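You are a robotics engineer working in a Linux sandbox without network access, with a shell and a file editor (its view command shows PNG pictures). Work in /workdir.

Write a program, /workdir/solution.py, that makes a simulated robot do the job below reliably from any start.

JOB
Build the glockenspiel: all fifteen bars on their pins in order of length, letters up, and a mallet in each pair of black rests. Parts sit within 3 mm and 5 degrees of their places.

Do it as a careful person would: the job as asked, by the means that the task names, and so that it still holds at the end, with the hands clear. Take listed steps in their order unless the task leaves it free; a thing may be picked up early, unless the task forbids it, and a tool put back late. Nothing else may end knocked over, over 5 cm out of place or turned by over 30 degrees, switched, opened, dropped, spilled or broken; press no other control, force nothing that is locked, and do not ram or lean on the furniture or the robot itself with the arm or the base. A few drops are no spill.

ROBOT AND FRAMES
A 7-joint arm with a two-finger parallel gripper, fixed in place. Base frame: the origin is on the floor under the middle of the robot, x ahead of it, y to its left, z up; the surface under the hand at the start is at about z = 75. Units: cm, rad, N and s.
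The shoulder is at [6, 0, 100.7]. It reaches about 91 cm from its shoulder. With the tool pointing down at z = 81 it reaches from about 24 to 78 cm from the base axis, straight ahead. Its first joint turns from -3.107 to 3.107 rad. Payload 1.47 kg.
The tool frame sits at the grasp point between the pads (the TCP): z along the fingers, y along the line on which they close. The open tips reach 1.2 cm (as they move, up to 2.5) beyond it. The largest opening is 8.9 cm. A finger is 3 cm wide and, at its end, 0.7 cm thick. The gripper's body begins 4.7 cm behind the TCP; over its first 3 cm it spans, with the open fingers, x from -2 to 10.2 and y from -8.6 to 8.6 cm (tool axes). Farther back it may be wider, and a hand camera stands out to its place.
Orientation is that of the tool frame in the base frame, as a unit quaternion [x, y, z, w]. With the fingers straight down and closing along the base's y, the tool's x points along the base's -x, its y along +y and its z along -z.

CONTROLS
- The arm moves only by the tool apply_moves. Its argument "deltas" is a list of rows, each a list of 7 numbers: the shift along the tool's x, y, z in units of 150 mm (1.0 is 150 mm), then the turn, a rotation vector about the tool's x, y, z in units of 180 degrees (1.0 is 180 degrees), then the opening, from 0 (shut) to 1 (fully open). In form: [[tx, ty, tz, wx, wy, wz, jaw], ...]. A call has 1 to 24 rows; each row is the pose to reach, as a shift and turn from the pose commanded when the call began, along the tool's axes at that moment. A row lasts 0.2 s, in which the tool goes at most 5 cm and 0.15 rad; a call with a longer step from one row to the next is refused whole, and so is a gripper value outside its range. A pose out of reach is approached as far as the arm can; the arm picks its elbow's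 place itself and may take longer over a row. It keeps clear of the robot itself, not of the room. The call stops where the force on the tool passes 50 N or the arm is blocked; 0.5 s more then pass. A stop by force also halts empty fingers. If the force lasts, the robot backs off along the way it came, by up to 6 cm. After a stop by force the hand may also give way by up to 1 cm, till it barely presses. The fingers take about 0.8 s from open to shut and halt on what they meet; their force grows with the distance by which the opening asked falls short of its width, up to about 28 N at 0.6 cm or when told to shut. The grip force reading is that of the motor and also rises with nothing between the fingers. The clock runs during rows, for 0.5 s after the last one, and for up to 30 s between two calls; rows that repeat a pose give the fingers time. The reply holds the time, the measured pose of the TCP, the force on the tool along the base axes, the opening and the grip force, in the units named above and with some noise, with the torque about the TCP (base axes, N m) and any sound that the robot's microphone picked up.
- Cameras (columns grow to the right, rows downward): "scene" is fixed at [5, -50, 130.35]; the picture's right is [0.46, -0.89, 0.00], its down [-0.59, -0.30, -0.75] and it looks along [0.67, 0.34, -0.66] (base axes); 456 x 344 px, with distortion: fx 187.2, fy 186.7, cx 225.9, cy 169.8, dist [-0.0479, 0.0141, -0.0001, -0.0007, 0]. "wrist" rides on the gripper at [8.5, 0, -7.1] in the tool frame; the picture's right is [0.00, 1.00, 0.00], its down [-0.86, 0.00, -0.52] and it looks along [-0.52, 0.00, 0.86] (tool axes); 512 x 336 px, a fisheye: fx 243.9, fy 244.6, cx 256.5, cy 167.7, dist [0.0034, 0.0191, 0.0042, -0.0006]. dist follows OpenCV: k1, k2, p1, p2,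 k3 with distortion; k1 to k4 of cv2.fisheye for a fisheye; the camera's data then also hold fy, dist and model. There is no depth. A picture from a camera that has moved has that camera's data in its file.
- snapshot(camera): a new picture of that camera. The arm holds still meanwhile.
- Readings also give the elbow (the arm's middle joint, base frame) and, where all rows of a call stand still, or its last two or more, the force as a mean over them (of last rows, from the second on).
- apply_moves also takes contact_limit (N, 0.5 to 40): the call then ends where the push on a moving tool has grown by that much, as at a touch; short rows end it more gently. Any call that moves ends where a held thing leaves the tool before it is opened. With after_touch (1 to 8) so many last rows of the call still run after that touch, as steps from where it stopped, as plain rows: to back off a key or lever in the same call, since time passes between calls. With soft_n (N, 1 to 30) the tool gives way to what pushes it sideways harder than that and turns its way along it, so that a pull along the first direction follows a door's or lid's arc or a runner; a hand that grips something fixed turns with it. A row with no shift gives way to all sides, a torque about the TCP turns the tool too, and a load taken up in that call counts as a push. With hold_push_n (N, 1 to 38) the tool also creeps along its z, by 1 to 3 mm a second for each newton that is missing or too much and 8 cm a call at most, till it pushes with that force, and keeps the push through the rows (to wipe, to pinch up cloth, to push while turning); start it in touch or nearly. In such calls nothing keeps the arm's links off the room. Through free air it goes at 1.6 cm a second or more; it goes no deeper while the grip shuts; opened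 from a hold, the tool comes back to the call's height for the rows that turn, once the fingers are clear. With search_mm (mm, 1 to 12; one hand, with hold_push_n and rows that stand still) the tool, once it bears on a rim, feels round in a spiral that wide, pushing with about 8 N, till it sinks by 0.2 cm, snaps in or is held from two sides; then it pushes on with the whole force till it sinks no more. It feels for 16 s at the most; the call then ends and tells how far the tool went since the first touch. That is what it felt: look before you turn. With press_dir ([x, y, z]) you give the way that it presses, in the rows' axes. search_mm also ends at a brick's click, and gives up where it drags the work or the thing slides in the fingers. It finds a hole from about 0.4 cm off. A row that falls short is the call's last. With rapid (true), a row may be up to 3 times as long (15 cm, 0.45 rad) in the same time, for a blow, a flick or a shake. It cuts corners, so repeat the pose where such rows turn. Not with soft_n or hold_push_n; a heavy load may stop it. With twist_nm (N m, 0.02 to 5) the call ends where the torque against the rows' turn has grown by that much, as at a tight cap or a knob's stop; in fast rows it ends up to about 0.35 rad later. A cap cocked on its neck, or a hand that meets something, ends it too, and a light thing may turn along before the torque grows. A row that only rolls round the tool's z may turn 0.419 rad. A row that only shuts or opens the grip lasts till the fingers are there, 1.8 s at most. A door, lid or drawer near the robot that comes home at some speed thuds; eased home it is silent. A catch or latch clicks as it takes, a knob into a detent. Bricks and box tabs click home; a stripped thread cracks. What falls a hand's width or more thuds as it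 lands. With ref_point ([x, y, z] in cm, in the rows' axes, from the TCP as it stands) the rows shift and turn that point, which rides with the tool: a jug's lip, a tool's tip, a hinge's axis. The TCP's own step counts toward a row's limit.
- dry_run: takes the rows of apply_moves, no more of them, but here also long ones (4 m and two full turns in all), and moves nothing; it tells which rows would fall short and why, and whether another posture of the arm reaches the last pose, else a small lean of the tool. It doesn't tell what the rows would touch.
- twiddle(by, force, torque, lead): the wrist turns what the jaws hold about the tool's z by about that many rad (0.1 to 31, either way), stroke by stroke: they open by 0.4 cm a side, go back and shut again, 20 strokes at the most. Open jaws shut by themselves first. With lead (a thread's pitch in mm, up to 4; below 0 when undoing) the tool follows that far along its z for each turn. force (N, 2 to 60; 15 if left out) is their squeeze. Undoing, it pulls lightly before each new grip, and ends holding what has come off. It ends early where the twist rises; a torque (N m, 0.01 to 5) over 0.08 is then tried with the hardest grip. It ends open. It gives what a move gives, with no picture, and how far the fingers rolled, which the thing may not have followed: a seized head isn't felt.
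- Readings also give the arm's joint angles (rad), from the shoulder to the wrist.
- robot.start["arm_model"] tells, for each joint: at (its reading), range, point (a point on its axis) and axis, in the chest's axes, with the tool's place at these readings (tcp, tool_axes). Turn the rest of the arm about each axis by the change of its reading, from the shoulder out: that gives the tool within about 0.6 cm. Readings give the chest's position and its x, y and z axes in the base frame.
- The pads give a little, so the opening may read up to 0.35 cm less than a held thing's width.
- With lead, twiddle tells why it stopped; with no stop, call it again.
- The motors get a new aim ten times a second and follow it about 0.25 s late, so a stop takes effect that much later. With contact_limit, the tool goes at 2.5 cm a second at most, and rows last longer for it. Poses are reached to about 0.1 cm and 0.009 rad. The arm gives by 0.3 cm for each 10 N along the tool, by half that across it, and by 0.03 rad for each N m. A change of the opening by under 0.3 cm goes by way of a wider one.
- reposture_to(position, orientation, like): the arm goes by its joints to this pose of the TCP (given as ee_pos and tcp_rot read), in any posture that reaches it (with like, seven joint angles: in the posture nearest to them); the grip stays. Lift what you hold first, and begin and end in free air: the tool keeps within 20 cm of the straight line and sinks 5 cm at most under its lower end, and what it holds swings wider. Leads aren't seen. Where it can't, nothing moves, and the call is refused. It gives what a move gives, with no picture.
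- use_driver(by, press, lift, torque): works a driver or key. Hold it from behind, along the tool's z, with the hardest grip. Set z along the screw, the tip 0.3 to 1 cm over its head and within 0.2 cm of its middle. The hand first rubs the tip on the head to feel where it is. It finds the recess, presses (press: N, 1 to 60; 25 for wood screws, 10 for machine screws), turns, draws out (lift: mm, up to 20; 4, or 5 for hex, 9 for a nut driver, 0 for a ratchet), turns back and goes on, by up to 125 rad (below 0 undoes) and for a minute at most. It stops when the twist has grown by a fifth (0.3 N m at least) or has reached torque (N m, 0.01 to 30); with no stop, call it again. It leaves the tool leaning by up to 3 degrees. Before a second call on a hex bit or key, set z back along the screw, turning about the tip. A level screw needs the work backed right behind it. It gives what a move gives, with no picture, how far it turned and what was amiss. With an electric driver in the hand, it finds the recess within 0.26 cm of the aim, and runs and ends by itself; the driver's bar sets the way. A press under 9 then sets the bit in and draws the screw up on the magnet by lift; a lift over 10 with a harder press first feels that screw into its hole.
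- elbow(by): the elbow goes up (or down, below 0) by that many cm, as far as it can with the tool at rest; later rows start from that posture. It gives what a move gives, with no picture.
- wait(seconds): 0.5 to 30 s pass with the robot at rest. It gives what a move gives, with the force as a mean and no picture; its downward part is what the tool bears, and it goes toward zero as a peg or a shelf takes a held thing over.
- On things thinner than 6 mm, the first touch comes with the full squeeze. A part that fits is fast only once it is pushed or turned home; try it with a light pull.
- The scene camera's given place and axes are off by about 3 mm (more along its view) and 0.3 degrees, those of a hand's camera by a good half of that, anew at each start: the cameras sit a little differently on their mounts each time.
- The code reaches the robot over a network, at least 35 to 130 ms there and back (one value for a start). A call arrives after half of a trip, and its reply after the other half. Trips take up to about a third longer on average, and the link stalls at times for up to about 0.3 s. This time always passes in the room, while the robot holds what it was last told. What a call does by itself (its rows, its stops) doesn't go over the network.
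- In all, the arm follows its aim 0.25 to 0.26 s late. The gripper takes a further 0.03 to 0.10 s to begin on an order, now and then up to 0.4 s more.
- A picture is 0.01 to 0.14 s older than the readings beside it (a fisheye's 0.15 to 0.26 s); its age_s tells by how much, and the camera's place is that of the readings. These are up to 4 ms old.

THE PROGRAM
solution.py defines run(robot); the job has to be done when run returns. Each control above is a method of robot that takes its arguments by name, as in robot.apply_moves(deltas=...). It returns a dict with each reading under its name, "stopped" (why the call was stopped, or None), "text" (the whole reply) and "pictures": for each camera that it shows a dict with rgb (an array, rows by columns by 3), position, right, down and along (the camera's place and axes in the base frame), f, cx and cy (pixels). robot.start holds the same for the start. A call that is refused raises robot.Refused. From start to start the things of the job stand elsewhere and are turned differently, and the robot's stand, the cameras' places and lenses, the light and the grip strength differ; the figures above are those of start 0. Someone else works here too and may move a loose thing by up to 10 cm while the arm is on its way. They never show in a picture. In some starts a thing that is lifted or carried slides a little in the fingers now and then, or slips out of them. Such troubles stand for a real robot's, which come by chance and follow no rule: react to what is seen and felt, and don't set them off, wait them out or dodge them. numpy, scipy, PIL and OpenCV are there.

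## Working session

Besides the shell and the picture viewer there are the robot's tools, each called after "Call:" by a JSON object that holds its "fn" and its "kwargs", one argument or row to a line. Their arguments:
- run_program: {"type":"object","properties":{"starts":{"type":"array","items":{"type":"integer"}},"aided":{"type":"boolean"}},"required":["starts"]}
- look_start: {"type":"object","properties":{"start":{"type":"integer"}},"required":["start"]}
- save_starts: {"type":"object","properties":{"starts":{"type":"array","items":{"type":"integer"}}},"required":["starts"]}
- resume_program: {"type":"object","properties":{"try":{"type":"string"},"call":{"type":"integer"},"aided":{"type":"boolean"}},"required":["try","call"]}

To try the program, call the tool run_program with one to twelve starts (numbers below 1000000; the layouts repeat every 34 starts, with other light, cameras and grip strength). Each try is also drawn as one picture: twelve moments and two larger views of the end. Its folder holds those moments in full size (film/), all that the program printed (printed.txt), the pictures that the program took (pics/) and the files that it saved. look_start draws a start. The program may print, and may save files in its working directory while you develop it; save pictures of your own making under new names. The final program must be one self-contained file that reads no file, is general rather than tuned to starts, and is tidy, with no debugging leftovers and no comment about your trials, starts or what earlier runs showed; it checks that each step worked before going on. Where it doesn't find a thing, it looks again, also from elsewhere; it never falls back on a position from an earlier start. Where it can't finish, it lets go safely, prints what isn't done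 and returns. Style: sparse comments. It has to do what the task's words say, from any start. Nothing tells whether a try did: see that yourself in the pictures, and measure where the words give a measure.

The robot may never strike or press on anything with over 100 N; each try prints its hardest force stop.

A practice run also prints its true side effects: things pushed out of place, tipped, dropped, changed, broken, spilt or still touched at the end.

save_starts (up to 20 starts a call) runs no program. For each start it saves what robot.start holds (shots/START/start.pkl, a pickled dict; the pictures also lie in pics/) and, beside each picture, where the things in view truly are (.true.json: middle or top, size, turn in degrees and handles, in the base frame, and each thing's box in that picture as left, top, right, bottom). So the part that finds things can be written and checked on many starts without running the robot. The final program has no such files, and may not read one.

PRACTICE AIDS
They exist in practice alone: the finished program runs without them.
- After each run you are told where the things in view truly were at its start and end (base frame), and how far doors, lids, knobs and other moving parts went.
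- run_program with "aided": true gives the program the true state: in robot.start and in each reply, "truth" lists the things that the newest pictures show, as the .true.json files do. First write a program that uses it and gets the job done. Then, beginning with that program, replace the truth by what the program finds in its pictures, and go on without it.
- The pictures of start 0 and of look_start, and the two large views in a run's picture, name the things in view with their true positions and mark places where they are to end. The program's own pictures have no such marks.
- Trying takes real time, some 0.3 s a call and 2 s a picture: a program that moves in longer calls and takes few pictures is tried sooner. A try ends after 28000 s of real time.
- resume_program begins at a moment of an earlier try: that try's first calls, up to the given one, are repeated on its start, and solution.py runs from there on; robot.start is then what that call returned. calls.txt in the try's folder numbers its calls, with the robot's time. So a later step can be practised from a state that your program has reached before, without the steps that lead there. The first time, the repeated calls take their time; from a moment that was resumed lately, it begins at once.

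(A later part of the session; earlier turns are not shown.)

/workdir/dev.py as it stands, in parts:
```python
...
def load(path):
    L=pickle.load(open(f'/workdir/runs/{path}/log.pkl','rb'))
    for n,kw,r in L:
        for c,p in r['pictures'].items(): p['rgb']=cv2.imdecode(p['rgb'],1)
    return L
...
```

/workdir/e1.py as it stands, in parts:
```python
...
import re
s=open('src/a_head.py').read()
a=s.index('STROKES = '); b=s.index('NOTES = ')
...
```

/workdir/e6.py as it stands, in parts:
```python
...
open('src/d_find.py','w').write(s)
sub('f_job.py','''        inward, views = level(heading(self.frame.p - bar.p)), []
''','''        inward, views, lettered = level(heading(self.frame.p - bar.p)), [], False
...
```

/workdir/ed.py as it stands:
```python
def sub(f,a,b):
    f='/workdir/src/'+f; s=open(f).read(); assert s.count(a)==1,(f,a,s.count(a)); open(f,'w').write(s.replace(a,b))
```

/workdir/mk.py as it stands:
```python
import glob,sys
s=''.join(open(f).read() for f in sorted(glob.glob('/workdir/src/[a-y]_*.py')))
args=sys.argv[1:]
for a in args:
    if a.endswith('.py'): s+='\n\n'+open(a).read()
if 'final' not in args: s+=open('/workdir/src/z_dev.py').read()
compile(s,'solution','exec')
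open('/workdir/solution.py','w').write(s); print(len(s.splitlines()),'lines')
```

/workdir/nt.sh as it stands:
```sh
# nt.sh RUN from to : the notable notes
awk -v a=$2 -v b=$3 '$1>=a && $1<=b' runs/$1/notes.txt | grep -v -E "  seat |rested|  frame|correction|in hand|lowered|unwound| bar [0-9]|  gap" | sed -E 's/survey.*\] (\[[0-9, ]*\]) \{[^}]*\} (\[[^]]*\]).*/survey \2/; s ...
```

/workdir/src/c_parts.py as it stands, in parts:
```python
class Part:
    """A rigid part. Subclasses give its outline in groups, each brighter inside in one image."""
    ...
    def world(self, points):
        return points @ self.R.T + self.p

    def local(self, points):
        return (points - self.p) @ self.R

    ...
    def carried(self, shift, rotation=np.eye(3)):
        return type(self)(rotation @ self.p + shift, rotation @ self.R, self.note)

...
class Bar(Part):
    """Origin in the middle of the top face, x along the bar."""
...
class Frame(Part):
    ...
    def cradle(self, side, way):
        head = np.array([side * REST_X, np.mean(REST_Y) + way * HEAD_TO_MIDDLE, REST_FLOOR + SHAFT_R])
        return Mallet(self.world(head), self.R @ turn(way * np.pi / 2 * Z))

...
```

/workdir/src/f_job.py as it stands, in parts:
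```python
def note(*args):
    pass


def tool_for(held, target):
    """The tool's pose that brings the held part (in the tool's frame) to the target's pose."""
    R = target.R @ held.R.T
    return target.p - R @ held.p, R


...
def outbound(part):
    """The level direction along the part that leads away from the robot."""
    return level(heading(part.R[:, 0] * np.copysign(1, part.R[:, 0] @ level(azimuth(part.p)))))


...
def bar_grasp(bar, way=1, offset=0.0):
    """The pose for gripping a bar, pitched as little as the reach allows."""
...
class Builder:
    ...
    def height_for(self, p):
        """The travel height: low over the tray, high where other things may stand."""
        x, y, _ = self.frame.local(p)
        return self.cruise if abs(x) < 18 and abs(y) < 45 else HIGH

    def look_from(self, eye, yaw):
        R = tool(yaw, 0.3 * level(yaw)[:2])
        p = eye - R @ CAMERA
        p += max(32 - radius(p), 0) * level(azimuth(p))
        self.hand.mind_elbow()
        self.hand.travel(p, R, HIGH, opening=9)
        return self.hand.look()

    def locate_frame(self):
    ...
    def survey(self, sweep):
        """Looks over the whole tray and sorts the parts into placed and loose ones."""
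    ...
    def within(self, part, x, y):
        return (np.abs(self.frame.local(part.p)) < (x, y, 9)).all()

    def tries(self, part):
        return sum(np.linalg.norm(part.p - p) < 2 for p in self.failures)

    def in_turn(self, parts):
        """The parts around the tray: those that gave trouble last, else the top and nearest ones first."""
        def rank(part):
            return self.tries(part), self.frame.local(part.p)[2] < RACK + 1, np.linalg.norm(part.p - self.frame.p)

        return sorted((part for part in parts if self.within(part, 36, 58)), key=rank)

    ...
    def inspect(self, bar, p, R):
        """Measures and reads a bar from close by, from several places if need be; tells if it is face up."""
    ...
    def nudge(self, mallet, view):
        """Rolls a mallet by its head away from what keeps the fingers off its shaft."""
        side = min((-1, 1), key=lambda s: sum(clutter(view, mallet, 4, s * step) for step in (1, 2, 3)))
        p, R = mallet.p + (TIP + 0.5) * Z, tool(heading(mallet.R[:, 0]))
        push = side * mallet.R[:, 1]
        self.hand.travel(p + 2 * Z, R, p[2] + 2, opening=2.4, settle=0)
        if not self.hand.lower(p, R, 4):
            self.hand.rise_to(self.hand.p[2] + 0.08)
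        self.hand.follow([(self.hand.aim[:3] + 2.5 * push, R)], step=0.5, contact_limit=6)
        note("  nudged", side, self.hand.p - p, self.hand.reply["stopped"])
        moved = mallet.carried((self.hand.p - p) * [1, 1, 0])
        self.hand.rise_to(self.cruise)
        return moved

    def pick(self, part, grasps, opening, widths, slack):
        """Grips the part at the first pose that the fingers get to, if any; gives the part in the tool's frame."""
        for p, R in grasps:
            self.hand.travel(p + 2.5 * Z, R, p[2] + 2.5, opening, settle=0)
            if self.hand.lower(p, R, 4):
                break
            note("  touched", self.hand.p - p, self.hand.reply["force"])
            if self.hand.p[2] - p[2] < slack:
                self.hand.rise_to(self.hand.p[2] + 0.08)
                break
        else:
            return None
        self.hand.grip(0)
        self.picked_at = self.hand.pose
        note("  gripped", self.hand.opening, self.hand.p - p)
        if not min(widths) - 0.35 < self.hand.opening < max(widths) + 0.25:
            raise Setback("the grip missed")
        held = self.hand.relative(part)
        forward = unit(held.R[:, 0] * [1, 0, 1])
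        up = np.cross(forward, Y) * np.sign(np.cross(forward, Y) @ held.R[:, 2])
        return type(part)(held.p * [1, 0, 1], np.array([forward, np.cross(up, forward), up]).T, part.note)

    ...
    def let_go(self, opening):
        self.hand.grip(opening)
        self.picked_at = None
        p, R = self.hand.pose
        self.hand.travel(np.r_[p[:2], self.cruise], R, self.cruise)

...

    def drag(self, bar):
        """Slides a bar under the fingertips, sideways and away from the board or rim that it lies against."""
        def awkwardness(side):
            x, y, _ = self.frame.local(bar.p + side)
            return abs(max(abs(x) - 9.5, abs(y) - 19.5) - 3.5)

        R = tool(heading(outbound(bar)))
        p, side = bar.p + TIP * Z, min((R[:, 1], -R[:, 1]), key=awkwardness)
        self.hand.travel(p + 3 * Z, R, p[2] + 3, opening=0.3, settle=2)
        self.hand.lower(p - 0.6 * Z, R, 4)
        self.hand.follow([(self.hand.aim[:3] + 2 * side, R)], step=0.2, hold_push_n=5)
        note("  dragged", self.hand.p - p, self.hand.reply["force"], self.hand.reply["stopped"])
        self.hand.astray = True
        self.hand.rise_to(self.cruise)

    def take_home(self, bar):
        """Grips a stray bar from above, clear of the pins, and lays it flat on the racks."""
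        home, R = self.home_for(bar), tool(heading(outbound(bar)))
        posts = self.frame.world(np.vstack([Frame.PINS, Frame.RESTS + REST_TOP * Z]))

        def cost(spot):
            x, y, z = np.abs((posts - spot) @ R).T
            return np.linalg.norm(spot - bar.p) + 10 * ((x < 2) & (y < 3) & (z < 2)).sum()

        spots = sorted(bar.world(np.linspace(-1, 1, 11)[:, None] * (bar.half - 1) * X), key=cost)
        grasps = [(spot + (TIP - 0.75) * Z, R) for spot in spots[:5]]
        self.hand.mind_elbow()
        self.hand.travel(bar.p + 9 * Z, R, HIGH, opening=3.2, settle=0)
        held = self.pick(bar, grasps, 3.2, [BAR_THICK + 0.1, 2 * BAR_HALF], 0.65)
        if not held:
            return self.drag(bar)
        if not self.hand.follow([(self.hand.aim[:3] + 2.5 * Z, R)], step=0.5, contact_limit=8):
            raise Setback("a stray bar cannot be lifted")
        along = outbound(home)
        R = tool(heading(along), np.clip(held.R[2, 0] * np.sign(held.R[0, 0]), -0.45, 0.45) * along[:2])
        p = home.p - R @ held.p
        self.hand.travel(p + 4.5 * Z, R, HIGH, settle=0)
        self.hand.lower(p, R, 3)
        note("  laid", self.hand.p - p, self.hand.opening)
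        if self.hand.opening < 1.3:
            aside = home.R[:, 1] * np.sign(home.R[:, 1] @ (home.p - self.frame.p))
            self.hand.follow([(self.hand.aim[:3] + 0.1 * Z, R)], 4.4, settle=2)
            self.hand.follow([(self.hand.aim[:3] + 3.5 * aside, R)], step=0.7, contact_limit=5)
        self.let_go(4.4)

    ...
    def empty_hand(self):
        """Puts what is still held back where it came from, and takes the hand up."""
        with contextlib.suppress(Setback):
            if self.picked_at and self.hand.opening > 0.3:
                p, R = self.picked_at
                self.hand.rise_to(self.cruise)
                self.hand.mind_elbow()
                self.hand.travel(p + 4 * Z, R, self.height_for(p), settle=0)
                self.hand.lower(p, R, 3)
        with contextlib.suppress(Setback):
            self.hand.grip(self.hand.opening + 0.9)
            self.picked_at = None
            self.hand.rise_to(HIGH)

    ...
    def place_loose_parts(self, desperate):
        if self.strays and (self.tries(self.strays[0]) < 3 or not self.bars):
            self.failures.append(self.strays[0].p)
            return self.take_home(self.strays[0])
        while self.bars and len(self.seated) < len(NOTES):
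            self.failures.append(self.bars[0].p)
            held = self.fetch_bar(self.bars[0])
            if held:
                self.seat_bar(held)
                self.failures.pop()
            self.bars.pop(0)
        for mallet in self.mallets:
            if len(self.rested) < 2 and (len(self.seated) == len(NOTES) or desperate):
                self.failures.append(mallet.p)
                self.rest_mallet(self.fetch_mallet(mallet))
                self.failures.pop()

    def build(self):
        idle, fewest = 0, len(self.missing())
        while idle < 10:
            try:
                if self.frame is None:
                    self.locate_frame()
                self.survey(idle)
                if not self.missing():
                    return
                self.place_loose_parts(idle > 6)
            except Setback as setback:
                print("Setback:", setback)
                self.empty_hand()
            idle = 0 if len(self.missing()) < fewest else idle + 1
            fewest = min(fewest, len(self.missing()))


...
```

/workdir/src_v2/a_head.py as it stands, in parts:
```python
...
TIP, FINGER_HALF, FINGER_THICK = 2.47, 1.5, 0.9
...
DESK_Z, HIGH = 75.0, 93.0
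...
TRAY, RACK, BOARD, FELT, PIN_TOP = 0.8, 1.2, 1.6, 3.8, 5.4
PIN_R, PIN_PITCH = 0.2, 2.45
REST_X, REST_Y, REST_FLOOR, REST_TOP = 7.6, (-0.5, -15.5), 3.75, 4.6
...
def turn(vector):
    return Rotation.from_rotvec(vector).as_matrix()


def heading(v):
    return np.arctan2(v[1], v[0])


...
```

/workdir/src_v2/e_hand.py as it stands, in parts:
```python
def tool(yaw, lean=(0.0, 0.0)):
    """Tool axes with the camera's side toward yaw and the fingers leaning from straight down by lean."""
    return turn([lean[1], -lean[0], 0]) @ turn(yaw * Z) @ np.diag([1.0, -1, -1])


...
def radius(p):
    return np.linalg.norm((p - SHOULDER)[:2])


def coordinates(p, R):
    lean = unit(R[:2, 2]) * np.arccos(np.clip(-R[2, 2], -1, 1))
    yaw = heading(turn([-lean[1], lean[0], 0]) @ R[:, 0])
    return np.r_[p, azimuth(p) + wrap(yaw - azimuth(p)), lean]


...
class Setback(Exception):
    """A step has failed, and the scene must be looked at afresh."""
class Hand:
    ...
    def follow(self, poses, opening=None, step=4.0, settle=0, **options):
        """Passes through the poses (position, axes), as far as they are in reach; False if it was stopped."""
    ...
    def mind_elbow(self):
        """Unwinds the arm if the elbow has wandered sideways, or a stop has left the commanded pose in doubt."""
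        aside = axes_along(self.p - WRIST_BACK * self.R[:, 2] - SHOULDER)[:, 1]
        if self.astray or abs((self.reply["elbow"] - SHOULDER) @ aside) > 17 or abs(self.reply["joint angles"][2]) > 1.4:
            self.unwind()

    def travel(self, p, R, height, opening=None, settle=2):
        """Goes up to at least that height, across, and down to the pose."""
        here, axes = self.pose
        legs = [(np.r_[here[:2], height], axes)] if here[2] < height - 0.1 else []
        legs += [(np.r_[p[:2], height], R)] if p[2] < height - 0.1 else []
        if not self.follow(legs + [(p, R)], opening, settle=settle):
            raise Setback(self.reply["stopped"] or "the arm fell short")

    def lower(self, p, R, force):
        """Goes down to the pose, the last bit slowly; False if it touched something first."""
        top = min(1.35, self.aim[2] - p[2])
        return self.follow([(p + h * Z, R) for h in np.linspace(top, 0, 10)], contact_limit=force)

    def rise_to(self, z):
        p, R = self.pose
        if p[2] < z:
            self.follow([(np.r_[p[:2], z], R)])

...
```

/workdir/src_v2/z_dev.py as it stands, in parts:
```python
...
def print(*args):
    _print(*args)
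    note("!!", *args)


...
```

```bash
cd /workdir; ./nt.sh 018_start0 0 1000 200 | head -120; cat runs/018_start0/printed.txt | head -30
```

```text
 16 frame [46.35 17.95 75.83] [ 0.04 -0.1 0.07 -0.01 0. 0. ] [0.94 0.99]
 30 survey [ 0.03 3.03 14. 10.98 4.05 7.02 10.03 5.97 1.06 8. 13.02 2.06 5.03 12. 9.1 ]
 32 inspect [44.11 -7.07 77.57] [-0.01 -0.06 -0.02] -0.02 [1. 1. 1. 1.]
 32 read 0 [0.98 0.63] 0.23
 35 gripped 2.01 [-0.03 0.02 0.01]
 36 !! Setback: stopped in row 8: the force on the tool passed its limit at 50 N (the readings are from after the stop); the commanded pose is now the measured one
 60 survey [ 3.04 13.86 11.02 4.05 7.08 9.88 6.13 1.05 8. 13.01 2.1 5.08 11.94 9.12 0.05]
 62 inspect [44.16 42.97 77.58] [0.01 0.01 0.03] 3.07 [1. 1. 1. 1.]
 62 read 3 [0.23 0.98] 0.26
 65 gripped 1.99 [0.02 0.01 0.06]
 66 !! DROP 3.00 1 21.20
 68 !! Setback: dropped on purpose
 84 survey [ 3.12 14.07 11.06 7.03 3.93 10.03 1.05 6.03 13.14 8.04 4.99 1.9 9.18 12.05 0.09]
 86 inspect [47.4 39.13 76.39] [-0. -0.08 -0.02] 3.07 [1. 1. 1. 1.]
 86 read 3 [0.99 0.21] 0.27
 88 touched [-0. 0.01 1.71] [-0.4, 0.2, 0.9]
 90 touched [-0.06 0.01 2.39] [-1.1, -0.9, 0.8]
 92 touched [-0.04 -0.05 1.71] [-0.3, -0.8, 1.1]
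 93 !! Setback: stopped in row 3: the force on the tool passed its limit at 50 N (the readings are from after the stop); the commanded pose is now the measured one
 111 survey [11.01 13.92 7.07 4.02 9.95 1.05 6.11 12.97 7.98 5.06 2.06 9.11 11.93 3.08 0.01]
 113 inspect [58.65 42.96 77.54] [ 0.03 -0.04 0.03] 11.11 [1. 1. 1. 1.]
 113 read 11 [0.97 0.8 ] 0.46
 116 gripped 2.03 [0.09 0.06 0.07]
 117 !! DROP 11.00 -1 20.60
 119 !! Setback: dropped on purpose
 135 strays [(([ 2.54, 21.47, 0.66]), 9.4, ([0.05, 0. , 1. ]))]
 135 survey [13.94 7.02 4.05 9.98 1.08 6.06 13.09 7.97 5.06 2.06 9.08 11.95 3.31 0. ]
 138 touched [-0. 0.05 1.57] [0.0, -0.3, 1.6]
 140 touched [-0.22 0.02 2.53] [-3.1, -1.7, 3.0]
 142 touched [0.01 0.03 1.5 ] [0.4, 0.1, 0.0]
 143 !! Setback: stopped in row 2: the force on the tool passed its limit at 50 N (the readings are from after the stop); the commanded pose is now the measured one
 161 strays [(([ 0.51, 20.54, 1.02]), 8.0, ([ 0., -0., 1.]))]
 161 survey [13.8 7.07 4.06 9.9 1.08 6.13 13.04 7.94 5.07 2.06 9.08 11.9 3.14 0.04]
 166 touched [ 0.04 -0.02 1.18] [-0.9, -1.7, 0.5]
 168 touched [ 0.08 -0.04 1.24] [-1.0, 0.0, 1.2]
 170 touched [ 0.1 -0.07 1.21] [-0.7, -0.4, 0.4]
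 172 touched [-0. -0.02 1.21] [0.1, -0.3, 1.1]
 174 touched [0.01 0.05 1.22] [-0.7, 0.4, 1.5]
 177 dragged [ 0.14 1.88 -0.08] [0.3, -4.3, 4.6] None
 195 strays [(([ 1.84, 22.46, 4.75]), 11.4, ([-0.89, 0. , 0.45])), (([-1.27, 20.91, 1.02]), 10.200000000000001, ([ 0., -0., 1.])), (([ 0.36, 21.16, 0.8 ]), 13.476092877482627, ([-0.05, -0. , 1. ]))]
 195 survey [14.06 3.91 7.1 10.05 6.03 0.98 8.07 13.14 1.9 4.94 12.06 8.91 0.02]
 195 !! Setback: there is no room on the racks
 210 strays [(([-1.49, 20.82, 1.02]), 10.4, ([ 0., -0., 1.])), (([ 0.29, 21.18, 0.77]), 13.627695934692273, ([-0.05, -0. , 1. ]))]
 210 survey [14.03 7.07 4.02 10.01 1.07 5.99 8.01 13.1 5.08 1.98 9.07 11.97 0.02]
 213 touched [-0.01 0.03 1.18] [-1.5, -0.3, 1.0]
 215 touched [0.03 0.03 1.21] [-0.4, -0.9, 0.4]
 217 touched [-0.05 0.08 1.2 ] [0.0, -0.6, 0.7]
 219 touched [0.31 0.04 2.46] [-0.1, 0.1, -0.1]
 221 touched [0.33 0.03 1.2 ] [0.1, 0.2, 1.3]
 224 dragged [ 0.37 2.22 -0.05] [-0.6, -0.9, 2.8] None
 242 strays [(([ 0.79, 21.37, 0.94]), 13.540138059486686, ([-0.05, -0. , 1. ])), (([ 0.8 , 21.29, 0.81]), 14.0, ([0., 0., 1.]))]
 242 survey [13.95 7.01 3.99 9.91 0.94 5.96 13.16 7.96 5.03 1.99 9.15 11.96 -0. ]
 244 inspect [58.58 -7.02 77.45] [-0.04 0.01 0. ] 13.99 [1. 1. 1. 1.]
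 244 read 14 [0.99 0.63] 0.37
 247 gripped 2.00 [-0.03 0.05 0.01]
 248 !! Setback: stopped in row 9: the force on the tool passed its limit at 50 N (the readings are from after the stop); the commanded pose is now the measured one
 272 strays [(([-0.44, 21.29, 1.08]), 9.16825078617992, ([0., 0., 1.])), (([ 0.68, 21.27, 0.79]), 14.0, ([-0.02, 0. , 1. ]))]
 272 survey [ 7.09 4.06 9.83 1.07 6.19 13.01 7.97 5.05 2.05 9. 11.91 0.05 13.86]
 274 inspect [44.15 48.06 77.59] [ 0.03 0.02 -0. ] 7.06 [1. 1. 1. 1.]
 274 read 7 [0.64 0.99] 0.21
 277 gripped 2.00 [ 0.08 -0. 0.07]
 285 inspect [ 44.12 -12.13 77.52] [-0.03 -0.04 -0.04] 4.03 [1. 1. 1. 1.]
 285 read 4 [0.98 0.79] 0.46
 288 gripped 2.01 [0.01 0. 0.03]
 296 inspect [ 58.63 -12.12 77.52] [-0.01 0.01 0.02] 10.02 [1. 1. 1. 1.]
 296 read 10 [0.22 0.97] 0.26
 299 gripped 1.99 [ 0.02 -0. -0.02]
 307 inspect [44.18 53.19 77.52] [-0.01 0.02 -0.08] 1.05 [1. 1. 1. 1.]
 307 read 1 [0.97 0.86] 0.22
 310 gripped 2.01 [ 0.01 -0.03 0.02]
 318 inspect [ 44.13 -17.21 77.59] [-0.02 -0.03 0.03] 6.12 [1. 1. 1. 1.]
 318 read 6 [0.97 0.91] 0.28
 321 gripped 2.00 [-0.01 0.04 -0.01]
 329 inspect [58.63 53.18 77.53] [ 0.03 -0. -0.02] 13.06 [1. 1. 1. 1.]
 329 read 13 [0.91 0.97] 0.28
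 332 gripped 1.99 [-0.06 -0.04 0.03]
 340 inspect [ 58.61 -17.23 77.49] [ 0.01 -0.03 -0.02] 7.98 [1. 1. 1. 1.]
 340 read 8 [0.96 0.85] 0.21
 343 gripped 2.01 [-0.02 -0. -0.01]
 351 inspect [44.2 58.26 77.63] [ 0.01 -0.02 0.04] 5.12 [1. 1. 1. 1.]
 351 read 5 [0.95 0.37] 0.42
 354 gripped 1.99 [0.02 0.03 0.01]
 362 inspect [ 44.17 -22.32 77.59] [ 0.04 -0.03 0.06] 2.09 [1. 1. 1. 1.]
 362 read 2 [0.97 0.57] 0.27
 365 gripped 1.99 [-0.01 0.04 0.03]
 373 inspect [58.63 58.27 77.54] [-0.05 -0. -0.01] 9.07 [ 1. nan 1. 1.]
 373 read 9 [0.98 0.59] 0.23
 376 drawn True 6.00 [58.63 53.68 79.89 1.57 0. 0.5 ] [58.73 53.67 79.92] None
 379 inspect [58.7 52.25 77.53] [ 0.08 -0.03 0.03] 9.08 [1. 1. 1. 1.]
 379 read 9 [0.98 0.59] 0.23
 382 gripped 2.02 [-0.02 -0.04 -0.01]
 390 inspect [ 58.6 -22.33 77.49] [-0.02 -0.03 0.01] 11.99 [1. 1. 1. 1.]
 390 read 12 [0.97 0.4 ] 0.44
 393 gripped 2.01 [0.01 0.02 0.03]
 401 inspect [44.22 -7.08 77.54] [ 0. 0.01 -0.04] -0.01 [1. 1. 1. 1.]
 401 read 0 [0.64 0.97] 0.23
 404 gripped 1.99 [-0.05 0.04 0.01]
 412 inspect [58.63 -7.03 77.49] [-0. -0.02 -0.02] 14.02 [1. 1. 1. 1.]
 412 read 14 [0.97 0.61] 0.37
 415 gripped 1.99 [ 0.01 -0.03 0. ]
 425 mallet [59.48 28.01 77.27] [ 0. 1. -0.] [-0.04 -0.08 -0.24] [1. 0.93] 616.10
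 425 choices [((7.0, 0.0), 0.01), ((8.2, 0.0), 0.02), ((6.0, 0.0), 0.03)]
 428 gripped 0.78 [-0.1 0.02 0. ]
 436 prongs [ 7.38 10.67] [105.32 78.86] [14.06 14.69]
 443 mallet [63.12 7.89 77.34] [ 0. -1. -0.] [ 0.06 0.03 -0.2 ] [1. 0.93] 642.30
 443 choices [((7.0, 0.3), 0.03), ((6.0, 0.3), 0.04), ((8.2, 0.3), 0.04)]
 446 gripped 0.80 [-0.31 0.03 -0.12]
 454 prongs [24.02 7.55] [116.27 111.79] [28.11 14.1 ]
 468 strays [(([ 0.61, 21.26, 0.6 ]), 14.0, ([0.02, 0. , 1. ])), (([ 0.76, 21.35, 0.85]), 13.566233060546253, ([-0.05, 0. , 1. ]))]
 468 survey []
 471 touched [-0.03 -0.02 1.62] [-0.3, 0.4, 1.1]
 473 touched [0. 0.01 1.65] [-0.4, -0.4, 0.9]
 475 touched [-0.01 0.04 1.6 ] [-0.4, -0.9, 0.1]
 477 touched [ 0.01 -0.04 2.44] [-1.7, -1.0, -0.4]
 479 touched [ 0.13 -0.01 1.55] [-0.8, -0.4, 0.8]
 482 dragged [0.11 1.67 0.45] [-0.3, -5.7, 6.1] None
 500 strays [(([-0.72, 21.7 , 1.02]), 10.0, ([0., 0., 1.])), (([ 0.76, 21.5 , 0.84]), 13.476292497367323, ([-0.06, -0.03, 1. ]))]
 500 survey []
 505 touched [0.02 0.04 1.18] [0.0, -0.8, 0.6]
 507 touched [0.06 0.06 1.2 ] [-0.3, 0.7, 0.7]
Setback: stopped in row 8: the force on the tool passed its limit at 50 N (the readings are from after the stop); the commanded pose is now the measured one
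Setback: dropped on purpose
Setback: stopped in row 3: the force on the tool passed its limit at 50 N (the readings are from after the stop); the commanded pose is now the measured one
Setback: dropped on purpose
Setback: stopped in row 2: the force on the tool passed its limit at 50 N (the readings are from after the stop); the commanded pose is now the measured one
Setback: there is no room on the racks
Setback: stopped in row 9: the force on the tool passed its limit at 50 N (the readings are from after the stop); the commanded pose is now the measured one
Not in place: the 13.8 cm bar F, the 9.2 cm bar G
```

```bash
cd /workdir; cat show.py; python - <<'E'
import pickle
log=pickle.load(open('runs/018_start0/log.pkl','rb'))
for i in range(84,94): print(i,log[i][0],log[i][2].get('ee_pos'),log[i][2].get('stopped'),log[i][2].get('force'))
print([i for i in range(140,200) if log[i][0]=='snapshot'])
E
python show.py 018_start0:86,160,158,194
```

```text
import sys
from dev import *
ims=[]
for a in sys.argv[1:]:
    run,idx=a.split(':'); L=load(run)
    for i in idx.split(','):
        i=int(i)
        while L[i][0]!='snapshot': i-=1
        im=bgr(L[i][2]['pictures']['wrist']['rgb']); cv2.putText(im,f'{run[4:]}:{i}',(5,330),0,.5,(255,255,255),1); ims.append(im)
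sheet(ims,3)
84 snapshot None None None
85 apply_moves [47.27, 39.17, 83.71] None [0.7, -0.3, -0.7]
86 snapshot None None None
87 apply_moves [47.29, 39.04, 80.71] None [0.2, -0.2, -0.4]
88 apply_moves [47.37, 39.14, 79.78] stopped in row 3: the force on the tool changed by as much as was asked; the commanded pose now lies on the row's line, as far along as the tool got [-0.4, 0.2, 0.9]
89 apply_moves [49.5, 39.25, 80.47] None [-5.5, -1.3, 1.9]
90 apply_moves [49.68, 39.26, 80.46] stopped in row 1: the force on the tool changed by as much as was asked; the commanded pose now lies on the row's line, as far along as the tool got [-1.1, -0.9, 0.8]
91 apply_moves [44.93, 38.94, 80.59] None [0.2, 0.0, 0.0]
92 apply_moves [44.97, 38.96, 79.78] stopped in row 2: the force on the tool changed by as much as was asked; the commanded pose now lies on the row's line, as far along as the tool got [-0.3, -0.8, 1.1]
93 apply_moves [49.93, 39.2, 80.53] stopped in row 3: the force on the tool passed its limit at 50 N (the readings are from after the stop); the commanded pose is now the measured one [-1.5, -1.0, 0.1]
[149, 151, 153, 155, 157, 159, 161, 183, 185, 187, 189, 191, 193, 195, 198]
```

View /workdir/v/o.png

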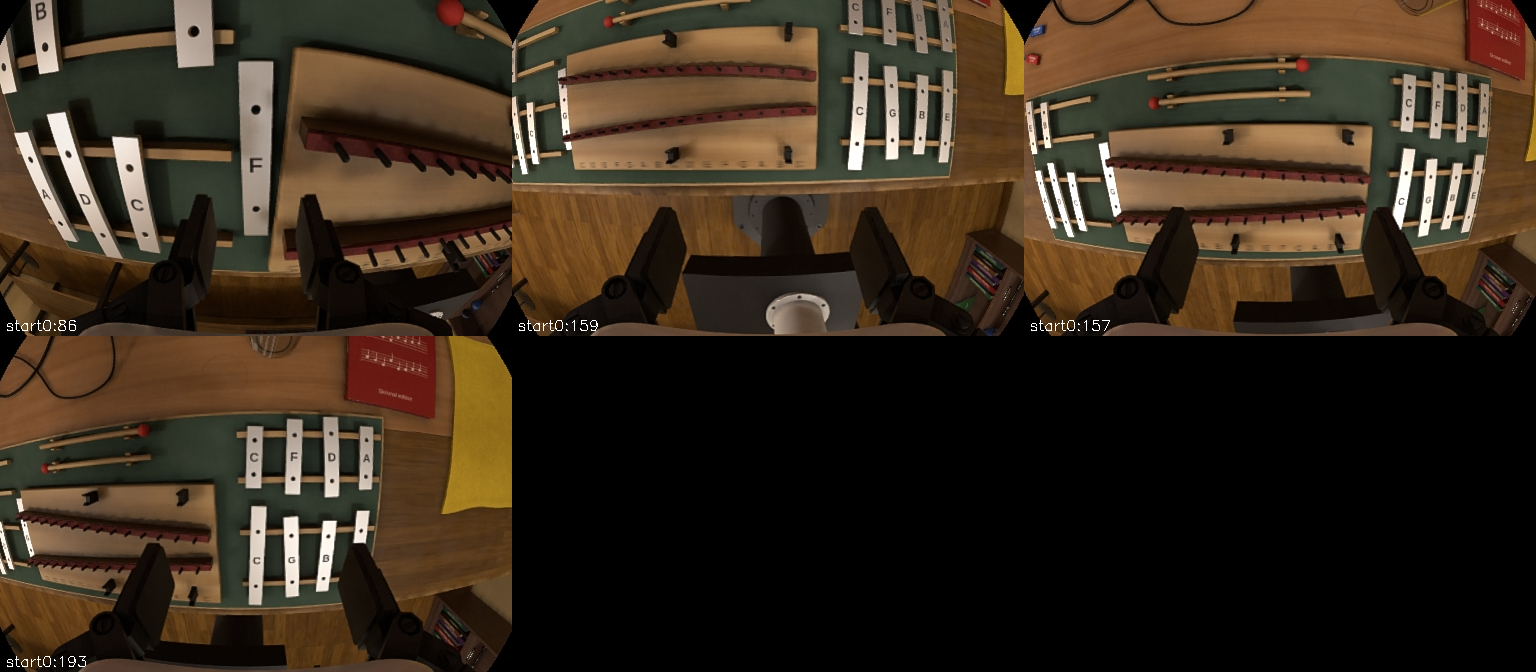

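```bash
cd /workdir; cat ed.py; grep -n "^ *68 \|^68 \|^ *69 " runs/018_start0/calls.txt | cut -c1-150; cat > x6.py <<'E'
def run(robot):
    b = Builder(robot)
    b.locate_frame()
    b.survey(0)
    bar = min(b.bars + b.strays, key=lambda q: abs(b.frame.local(q.p)[1] - 21))
    h = b.hand

    def measure(bar):
        p, R = bar_grasp(bar, np.sign(bar.R[:, 0] @ outbound(bar)))
        return b.inspect(bar, p + 5.5 * Z, R)[0]

    bar = measure(bar)
    for opening, pitch, roll, force, dx, dy in ((0.3, 0, 0, 5, 3, 0), (0.3, 0, 0, 15, -3, 0), (0.3, 0.3, 0, 10, 3, 0), (0.3, 0.3, 0, 10, -3, 0),
                                                (0, 0, 0, 10, 3, 0), (0.3, 0, 0, 2, -3, 0), (0.3, 0, 0, 10, 0, 1.5)):
        out = outbound(bar)
        R = tool(heading(out), pitch * out[:2])
        p = bar.p - TIP * R[:, 2] + (FINGER_HALF * R[:, 0] if pitch else 0) + 0.3 * b.frame.R[:, 1] * np.sign(b.frame.local(bar.p)[1])
        side = b.frame.R[:, 1] * np.sign(b.frame.local(bar.p)[1])
        h.mind_elbow()
        h.travel(p + 2 * Z, R, b.cruise, opening=opening, settle=2)
        h.lower(p - 0.6 * Z, R, 3)
        z0 = h.p[2] - p[2]
        h.follow([h.pose] * 3 + [(h.aim[:3] + dx * out + dy * side, R)], step=0.25, hold_push_n=force, press_dir=(-Z @ R).tolist())
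        f = h.reply["force"]
        h.astray = True
        h.rise_to(b.cruise)
        h.astray = False
        h.aim = coordinates(h.p, h.R)
        old = b.frame.local(bar.p)
        try:
            bar = measure(bar)
        except Setback:
            bar = measure(bar.carried(dx * out + 0.5 * dy * side))
        print(opening, pitch, force, dx, dy, "z", round(z0, 2), "f", f, "moved", b.frame.local(bar.p) - old, "at", b.frame.local(bar.p))
E
python mk.py x6.py
```

```text
def sub(f,a,b):
    f='/workdir/src/'+f; s=open(f).read(); assert s.count(a)==1,(f,a,s.count(a)); open(f,'w').write(s.replace(a,b))
68:68 93.6 s apply_moves
69:69 94.5 s apply_moves
1381 lines
```

Call:
{"fn": "resume_program", "kwargs": {
  "try": "018_start0",
  "call": 68
}}

```text
start 0: the program ran to its end; ended at 218 s after 75 calls; force stops 1, the hardest at 50 N; side effects: none; picture: runs/019_start0/film.png
truly, at the start (base frame, cm): glockenspiel frame middle [45.8, 18.0, 78.5], turned -90.0 degrees; chime bar middle [44.1, -7.0, 77.2], turned -93.0 degrees; chime bar middle [44.1, 53.2, 77.2], turned -88.0 degrees; chime bar middle [44.1, -22.3, 77.2], turned -90.0 degrees; chime bar middle [44.1, 43.0, 77.2], turned -92.0 degrees; chime bar middle [44.1, -12.1, 77.2], turned -87.0 degrees; chime bar middle [44.1, 58.3, 77.2], turned -89.0 degrees; chime bar middle [44.1, -17.2, 77.2], turned -91.0 degrees; chime bar middle [44.1, 48.1, 77.2], turned -93.0 degrees; chime bar middle [58.6, -17.2, 77.2], turned -88.0 degrees; chime bar middle [58.6, 58.3, 77.2], turned -90.0 degrees; chime bar middle [58.6, -12.1, 77.2], turned -92.0 degrees; chime bar middle [58.6, 43.0, 77.2], turned -87.0 degrees; chime bar middle [58.6, -22.3, 77.2], turned -89.0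 degrees; chime bar middle [58.6, 53.2, 77.2], turned -91.0 degrees; chime bar middle [58.6, -7.0, 77.2], turned -93.0 degrees
truly, at the end (base frame, cm): glockenspiel frame middle [45.8, 18.0, 78.5], turned -90.0 degrees; chime bar middle [44.2, -7.1, 77.2], turned -93.0 degrees; chime bar middle [44.1, 53.2, 77.2], turned -88.0 degrees; chime bar middle [44.1, -22.3, 77.2], turned -90.0 degrees; chime bar middle [48.1, 39.0, 76.0], turned -87.0 degrees; chime bar middle [44.1, -12.1, 77.2], turned -87.0 degrees; chime bar middle [44.1, 58.3, 77.2], turned -89.0 degrees; chime bar middle [44.1, -17.2, 77.2], turned -91.0 degrees; chime bar middle [44.1, 48.1, 77.2], turned -93.0 degrees; chime bar middle [58.6, -17.2, 77.2], turned -88.0 degrees; chime bar middle [58.6, 58.3, 77.2], turned -90.0 degrees; chime bar middle [58.6, -12.1, 77.2], turned -92.0 degrees; chime bar middle [58.6, 43.0, 77.2], turned -87.0 degrees; chime bar middle [58.6, -22.3, 77.2], turned -89.0 degrees; chime bar middle [58.6, 53.2, 77.2], turned -91.0 degrees; chime bar middle [58.6, -7.0, 77.2], turned -93.0 degrees
0.3 0 5 3 0 z -0.05 f [-3.1, 0.2, 3.9] moved [-0.01  0.02  0.01] at [ 1.03 21.21  0.51]
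0.3 0 15 -3 0 z -0.05 f [7.0, -1.7, 13.5] moved [-0.09 -0.03 -0.06] at [ 0.94 21.18  0.45]
0.3 0.3 10 3 0 z 0.0 f [0.4, -1.3, 10.7] moved [ 0.85 -0.15  0.05] at [ 1.79 21.03  0.5 ]
0.3 0.3 10 -3 0 z -0.06 f [5.0, 0.2, 10.5] moved [-0.01 -0.02  0.02] at [ 1.78 21.01  0.52]
0 0 10 3 0 z -0.11 f [-5.2, 1.1, 9.6] moved [ 0.02 -0.   -0.01] at [ 1.8  21.    0.51]
0.3 0 2 -3 0 z -0.05 f [1.1, 0.8, 1.7] moved [-0.03 -0.02 -0.01] at [ 1.77 20.99  0.5 ]
0.3 0 10 0 1.5 z -0.05 f [-3.5, -10.0, 11.1] moved [ 0.02  0.01 -0.02] at [ 1.8  21.    0.48]
```

```bash
cd /workdir; ./nt.sh 017_start4 440 470; python - <<'E'
import pickle,numpy as np,json,glob
log=pickle.load(open('runs/017_start4/log.pkl','rb'))
for i in range(452,463):
    if log[i][0]!='snapshot': print(i,log[i][0],log[i][2].get('ee_pos'),log[i][2].get('stopped'),len(log[i][1].get('deltas',[])), log[i][2]['text'][:150] if i==461 else '')
for s in range(34):
    f=glob.glob(f'shots/{s}/pics/*scene*.true.json')+glob.glob(f'shots/{s}/*scene*.true.json')
    if not f: continue
    t=json.load(open(f[0]))
    t=t if isinstance(t,list) else t.get('things',t)
    for q in t:
        if 'frame' in q['name']: print(s,q.get('middle'),q.get('turn',q.get('turned')),end=' | ')
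E
```

```text
 460 survey [11.92 1.01 7.06]
 461 !! Setback: the arm fell short
453 apply_moves [35.41, 18.68, 99.6] None 7 
455 apply_moves [48.41, 31.68, 99.55] None 7 
457 apply_moves [35.25, 37.58, 99.55] None 6 
459 apply_moves [35.26, 56.66, 99.57] None 7 
461 apply_moves [15.31, 8.51, 94.07] None 22 t: 723.7
ee_pos: [15.31, 8.51, 94.07]
tcp_rot: [0.91, 0.413, 0.025, 0.011]
force: [0.0, 0.2, 0.5]
torque: [-0.04, 0.06, 0.03]
opening: 4.3
finger_forc
462 apply_moves [15.31, 8.5, 94.08] None 1 
0 None None | 1 None None | 2 None None | 3 None None | 4 None None | 5 None None | 6 None None | 7 None None | 8 None None | 9 None None | 10 None None | 11 None None | 12 None None | 13 None None | 14 None None | 15 None None | 16 None None | 17 None None | 18 None None | 19 None None | 20 None None | 21 None None | 22 None None | 23 None None | 24 None None | 25 None None | 26 None None | 27 None None | 28 None None | 29 None None | 30 None None | 31 None None | 32 None None | 33 None None | 
```

```bash
cd /workdir; cat src/c_parts.py
```

```text
class Part:
    """A rigid part. Subclasses give its outline in groups, each brighter inside in one image."""

    def __init__(self, p, R, note=0.0):
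        self.p, self.R, self.note = np.array(p, float), R, note

    def world(self, points):
        return points @ self.R.T + self.p

    def local(self, points):
        return (points - self.p) @ self.R

    def moved(self, step):
        return type(self)(self.world(step[:3]), self.R @ turn(step[3:6]), self.note + step[6])

    def carried(self, shift, rotation=np.eye(3)):
        return type(self)(rotation @ self.p + shift, rotation @ self.R, self.note)

    @staticmethod
    def join(*groups):
        """Stacks (group number, points, tangents, outward normals, shown) into one outline."""
        columns = [[], [], [], [], []]
        for number, points, along, outward, shown in groups:
            values = (points, along + 0 * points, outward + 0 * points,
                      np.full(len(points), number), np.ones(len(points), bool) & shown)
            for column, value in zip(columns, values):
                column.append(value)
        return [np.concatenate(column) for column in columns]


class Bar(Part):
    """Origin in the middle of the top face, x along the bar."""

    @property
    def half(self):
        return bar_length(self.note) / 2

    def hull(self, margin=0.0):
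        reach = self.half + margin
        return self.world(lattice(np.linspace(-reach, reach, 9),
                                  (-BAR_HALF - margin, BAR_HALF + margin), (0, -BAR_THICK)))

    def rim(self):
        side = np.linspace(-1, 1, 9)[:, None] * self.half * X + BAR_HALF * Y
        return self.world(np.vstack([side, -side]))

    def contrast(self, view):
        return [view.shine] * 4

    def fitness(self, view):
        sides, *ends, holes = np.nan_to_num(support(self, [view]))
        return 0.25 * sides + 0.25 * max(ends) + 0.5 * holes

    def outline(self, eye):
        along = np.linspace(-1, 1, 18)[:, None] * (self.half - 0.3) * X
        across = np.linspace(-0.7, 0.7, 7)[:, None] * Y
        ring = np.array([level(a) for a in np.arange(12) * np.pi / 6])
        groups = []
        for side in (-1, 1):
            groups += [(0, along + side * BAR_HALF * Y, X, side * Y, True),
                       (1 + (side > 0), across + side * self.half * X, Y, side * X, True),
                       (3, side * pin_offset(self.note) * X + HOLE_R * ring, np.cross(Z, ring), -ring, True)]
        return self.join(*groups)


class Frame(Part):
    """Origin under the middle of the pins, y toward the long bars, x away from the letters."""

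    PINS = np.array([[side * pin_offset(n), (7 - n) * PIN_PITCH, PIN_TOP - PIN_R]
                     for n in NOTES for side in (-1, 1)])
    RESTS = lattice((-REST_X, REST_X), REST_Y, (0,))

    def seat(self, note):
        return Bar(self.world(np.array([0, (7 - note) * PIN_PITCH, FELT + BAR_THICK])), self.R, note)

    def cradle(self, side, way):
        head = np.array([side * REST_X, np.mean(REST_Y) + way * HEAD_TO_MIDDLE, REST_FLOOR + SHAFT_R])
        return Mallet(self.world(head), self.R @ turn(way * np.pi / 2 * Z))

    def contrast(self, view):
        return [-view.light] * 2

    def outline(self, eye):
        sight = unit(self.PINS - eye)
        aside = unit(np.cross(sight, Z))
        above = np.cross(aside, sight)
        near = np.linalg.norm(self.PINS - eye, axis=1) < 2.2 * eye[2]
        groups = []
        for side, drop in itertools.product((-1, 1), (0.15, 0.55)):
            groups.append((0, self.PINS + side * PIN_R * aside - drop * Z, Z, side * aside, near))
        for angle in (-0.7, 0, 0.7):
            outward = np.cos(angle) * above + np.sin(angle) * aside
            groups.append((0, self.PINS + PIN_R * outward, np.cross(sight, outward), outward, near))
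        posts = np.repeat(self.RESTS, 5, axis=0) + np.tile(np.linspace(2.4, REST_TOP - 0.3, 5), 4)[:, None] * Z
        for corner in lattice((-1, 1), (-1, 1), (0,)):
            points = posts + corner * np.r_[REST_HALF, 0]
            facing = ((eye - points) * corner > 0).sum(axis=1)
            near = np.linalg.norm(points - eye, axis=1) < 2.2 * eye[2]
            groups.append((1, points, Z, corner, near & (facing == 1)))
        return self.join(*groups)


class Mallet(Part):
    """Origin in the middle of the head, x from the handle toward the head."""

    def hull(self, margin=0.0):
        reach = HEAD_R + margin
        return self.world(lattice(np.linspace(-SHAFT_LENGTH, reach, 12), (-reach, reach), (-SHAFT_R, SHAFT_R)))

    def contrast(self, view):
        return [view.blush, view.straw]

    def fitness(self, view):
        return np.nan_to_num(support(self, [view])[0])

    def outline(self, eye):
        sight = unit(-eye)
        aside = unit(np.cross(X, sight))
        ahead = np.cross(sight, aside)
        angles = np.linspace(-2.3, 2.3, 20)[:, None]
        outward = np.cos(angles) * ahead + np.sin(angles) * aside
        shaft = np.linspace(-SHAFT_LENGTH + 0.5, -1.5, 30)[:, None] * X
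        return self.join((0, HEAD_R * outward, np.cross(sight, outward), outward, True),
                         (1, shaft + SHAFT_R * aside, X, aside, True),
                         (1, shaft - SHAFT_R * aside, X, -aside, True))


def fit(part, views, freedom, spans=(6, 4, 2.5, 2), mount=None):
    """Lays the part's outline on the pictures' edges.

    freedom: how far the part may plausibly be off in shift, turn (own axes) and note.
    With mount given, the camera's mounting error is fitted too, in place.
    """
    freedom = np.r_[freedom, np.zeros(6) if mount is None else [0.3] * 3 + [0.006] * 3]
    free = np.flatnonzero(freedom)
    step = np.r_[np.zeros(7), np.zeros(6) if mount is None else mount]

    def misfit(step, found):
        trial, errors = part.moved(step), []
        for view, (pixels, normal, *_) in zip(views, found):
            if mount is not None:
                view.remount(step[7:])
            points = trial.world(trial.outline(trial.local(view.eye))[0])
            errors.append(((view.project(points) - pixels) * normal).sum(axis=1))
        return np.concatenate(errors)

    for span in spans:
        found = [view.edges(part.moved(step), span) for view in views]
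        weight = np.concatenate([edges[2] for edges in found])
        error = misfit(step, found)
        slope = np.array([misfit(step + 1e-4 * np.eye(13)[k], found) - error for k in free]).T / 1e-4
        change = np.zeros(len(free))
        for scale in np.geomspace(span, span / 4, 5):
            trust = weight / (1 + ((error + slope @ change) / scale) ** 2) ** 2
            stiffness = np.diag(freedom[free] ** -2.0)
            change = -np.linalg.solve(slope.T @ (trust[:, None] * slope) + stiffness,
                                      slope.T @ (trust * error) + stiffness @ step[free])
        step[free] += change
        misfit(step, found)
    if mount is not None:
        mount[:] = step[7:]
    return part.moved(step)


def support(part, views):
    """For each group of the outline, the share that lies on edges; nan where too little is in sight."""
    _, _, weight, offset, group, shown = (np.concatenate(c) for c in zip(*(v.edges(part, 2) for v in views)))
    good = (weight > 0.15) & (np.abs(offset) < 1.3)
    return np.array([good[rows].mean() if rows.sum() >= 4 else np.nan
                     for rows in (shown & (group == g) for g in range(group.max() + 1))])
```

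```bash
cd /workdir; python - <<'E'
import pickle,numpy as np,json,glob
from scipy.spatial.transform import Rotation as Ro
np.set_printoptions(precision=1,suppress=True,linewidth=200)
log=pickle.load(open('runs/017_start4/log.pkl','rb'))
r=log[459][2]; R=Ro.from_quat(r['tcp_rot']).as_matrix(); d=np.array(log[461][1]['deltas'])
print((r['ee_pos']+d[:,:3]*15@R.T)[[0,5,10,15,21]]); print(log[461][2]['text'][-420:])
f=sorted(glob.glob('shots/0/**/*.true.json',recursive=True)); print(f); print(open(f[0]).read()[:400])
E
grep -E "^ *(16|17|18|19|20|21) frame" runs/017_start4/notes.txt; awk '$1>=460 && $1<=490' runs/017_start4/notes.txt | cut -c1-200 | grep -v "  seat"
```

```text
[[33.8 53.2 99.2]
 [26.6 35.8 97.3]
 [19.4 18.5 95.4]
 [12.2  1.1 93.5]
 [10.8 -2.4 82.9]]
 4.3
finger_force: 0.1
joint angles: [0.691, -1.545, 0.077, 2.997, 0.044, 1.646, -0.154]
elbow: [-16.57, -18.22, 106.54]
out of reach, approached as far as the arm can: row 14 (row 14: the arm would meet the robot's body; short by 0.5 cm and 0.0 rad)
joints allow a turn about the tool's z of: [0.0, 0.0]
chest position: [-0.02, 0.01, 100.67]
chest axes: [[1.0, 0.0, -0.0001], [0.0, 1.0, -0.0001], [0.0001, 0.0001, 1.0]]
['shots/0/pics/000_scene.true.json', 'shots/0/pics/000_wrist.true.json']
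{"time_s": 0.0, "things": [{"name": "glockenspiel frame", "centre": [45.8, 18.0, 78.5], "size": [39.0, 19.0, 5.4], "yaw": -90.0, "tilt": 0, "foot_top_z": [75.8, 81.2], "box": [90, 137, 181, 188]}, {"name": "chime bar", "centre": [44.1, -7.0, 77.2], "size": [2.0, 16.0, 0.5], "yaw": -93.0, "tilt": 0, "foot_top_z": [77.0, 77.5], "box": [159, 166, 189, 192]}, {"name": "chime bar", "centre": [44.1, 53.
  16 frame [36.3  18.05 75.8 ] [ 0.02  0.13 -0.04 -0.01  0.   -0.  ] [0.95 0.98]
 460   rested [ 0.4  -0.41  0.2 ] [0.09 0.47]
 460   rested [-0.05  0.38  0.22] [0.17 0.39]
 460   rested [0.59 0.53 0.06] [0.17 0.26]
 460   rested [ 0.05 -0.53  0.06] [0.12 0.18]
 460 survey [36.34 18.65 75.8 ] [0.93 1.  ] [0, 2, 3, 4, 5, 6, 8, 9, 10, 11, 12, 13, 14] {} [11.92  1.01  7.06] [(array([50.57, 32.96, 76.77]), array([14.3 , 14.24,  0.97])), (array([58.73,  3.2 , 76.
 461   gap 16.51 True None [0.691, -1.545, 0.077, 2.997, 0.044, 1.646, -0.154]
 461 !! Setback: the arm fell short
 464   unwound [-0.02  0.06  0.07] [0.747, -0.195, -0.005, 2.075, 0.0, 1.264, 0.0]
 468   unwound [-0.01 -0.02  0.  ] [-0.403, -0.199, 0.002, 2.082, 0.0, 1.257, -0.003]
 476   unwound [-0.05  0.   -0.04] [0.82, -0.195, 0.017, 2.077, 0.002, 1.262, -0.002]
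 482   rested [-0.15 -0.09  0.06] [0.17 0.29]
 482   rested [0.04 0.07 0.07] [0.05 0.31]
 482   rested [-0.08 -0.07 -0.03] [0.14 0.22]
 482   rested [ 0.1   0.06 -0.04] [0.06 0.24]
 482 survey [36.35 18.65 75.8 ] [0.93 1.  ] [0, 2, 3, 4, 5, 6, 8, 9, 10, 11, 12, 13, 14] {} [1.03 7.02] [(array([50.6 , 32.96, 76.82]), array([14.33, 14.23,  1.02])), (array([58.77,  3.18, 76.08]), ar
 484   inspect [34.5  -6.95 77.57] [0.04 0.03 0.03] 1.07 [1. 1. 1. 1.]
 484   read 1 [0.85 0.96] 0.23
 484 bar 1.00 0 [34.47 -6.95 77.54] -0.05 [1. 1. 1. 1.] 759.70
 487   gripped 2.01 [ 0.09 -0.   -0.08]
 489   in hand 0.96 [-0.09 -0.    1.64] [-0.11 -0.02  1.7 ] [0.83 1.   1.   1.  ] 0.00 0.00
 489   frame [-0.06 -0.07  0.  ] [1.   0.85]
 489   correction [-0.06 -0.09  0.06] [-0. -0.  0.] [0.14 0.04 0.01]
 490   lowered [ 0.02 -0.01  0.85] None [1.0, -0.8, 0.2]
```

```bash
cd /workdir; python - <<'E'
from ed import sub
import re
f='f_job.py'
s=open('src/'+f).read()
a=s.index("    def drag(self, bar):"); b=s.index("    def take_home(self, bar):")
s=s[:a]+'''    def shove(self, bar):
        """Pushes a bar along the lane between board and racks, till it stands out past the board's corner."""
        x, y, z = self.frame.local(bar.p)
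        if abs(abs(y) - LANE) > 1.6 or z > BOARD:
            raise Setback("a bar cannot be gripped")
        R = tool(heading(outbound(self.frame.cradle(1, 1).carried((bar.p - self.frame.p) * 2))))
        for room in (1.3, 2.3, 3.3):
            p = self.frame.world(np.array([x - bar.half - room, np.copysign(LANE, y), TIP + 0.15]))
            self.descend(p, R, 4, opening=0.1)
            note("  behind", self.frame.local(self.hand.p), self.hand.opening)
            if self.hand.p[2] - p[2] < 0.2:
                stroke = room - 0.8 + min(12.4, 17 - bar.half) - x
                self.hand.follow([(self.hand.aim[:3] + stroke * self.frame.R[:, 0], R)], step=1, contact_limit=8)
                note("  shoved", self.frame.local(self.hand.p), self.hand.reply["stopped"])
                break
        self.hand.rise_to(self.cruise)

'''+s[b:]
s=s.replace("return self.drag(bar)","return self.shove(bar)")
open('src/'+f,'w').write(s)
sub(f,"R = tool(heading(outbound(self.frame.cradle(1, 1).carried((bar.p - self.frame.p) * 2))))","R = tool(heading(outbound(Part(bar.p, self.frame.R @ turn(np.pi / 2 * Z)))))")
sub('a_head.py',"PIN_R, PIN_PITCH = 0.2, 2.45","PIN_R, PIN_PITCH, LANE = 0.2, 2.45, 21.25")
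sub(f,'''    def look_from(self, eye, yaw):''','''    def descend(self, p, R, force, opening=None):
        """Comes over the pose, clear of the pins, and goes down to it; False if it touched something first."""
        height = max(self.cruise, p[2] + 2.5)
        self.hand.travel(np.r_[p[:2], height], R, height, opening, settle=0)
        return self.hand.lower(p, R, force)

    def look_from(self, eye, yaw):''')
sub(f,'''        self.hand.travel(p + 2 * Z, R, p[2] + 2, opening=2.4, settle=0)
        if not self.hand.lower(p, R, 4):''','''        if not self.descend(p, R, 4, opening=2.4):''')
sub(f,'''            self.hand.travel(p + 2.5 * Z, R, p[2] + 2.5, opening, settle=0)
            if self.hand.lower(p, R, 4):''','''            if self.descend(p, R, 4, opening):''')
sub(f,'''                self.hand.travel(p + 4 * Z, R, self.height_for(p), settle=0)
''','''                self.hand.travel(np.r_[p[:2], HIGH], R, HIGH, settle=0)
''')
sub(f,"for part in parts if self.within(part, 36, 58))","for part in parts if self.within(part, 36, 58) and radius(part.p) > 16)")
sub(f,"if self.strays and (self.tries(self.strays[0]) < 3 or not self.bars):","if self.strays and not desperate and (self.tries(self.strays[0]) < 3 or not self.bars):")
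sub(f,"except Setback as setback:","except (Setback, ValueError) as setback:")
E
cat > x5.py <<'E'
_align = Builder.align
_spots = [(-1, 20.9, 0), (-2.3, -20.8, 0), (-2, -21.0, 0.1), (1, 21.6, 0.05), (-2, 20.2, 0.0), (-2, -22.4, 0.0)]
_done = set()


def _placing_align(self, held, target, freedom):
    """Dev: lets bars fall right beside the board."""
    clear = _done <= self.seated | {held.note}
    if held.note not in _done and _spots and clear:
        x, y, a = min(_spots, key=lambda s: abs(s[1] - self.frame.local(self.hand.p)[1]))
        if abs(y - self.frame.local(self.hand.p)[1]) < 25:
            _spots.remove((x, y, a))
            _done.add(held.note)
            p, R = tool_for(held, Bar(self.frame.world(np.array([x, y, 2.6])), self.frame.R @ turn(a * Z)))
            self.descend(p, R, 3)
            note("!! DROP", held.note, x, y, self.frame.local(self.hand.p))
            self.let_go(2.6)
            raise Setback("dropped on purpose")
    return _align(self, held, target, freedom)


Builder.align = _placing_align
E
python mk.py x5.py
```

```text
1375 lines
```

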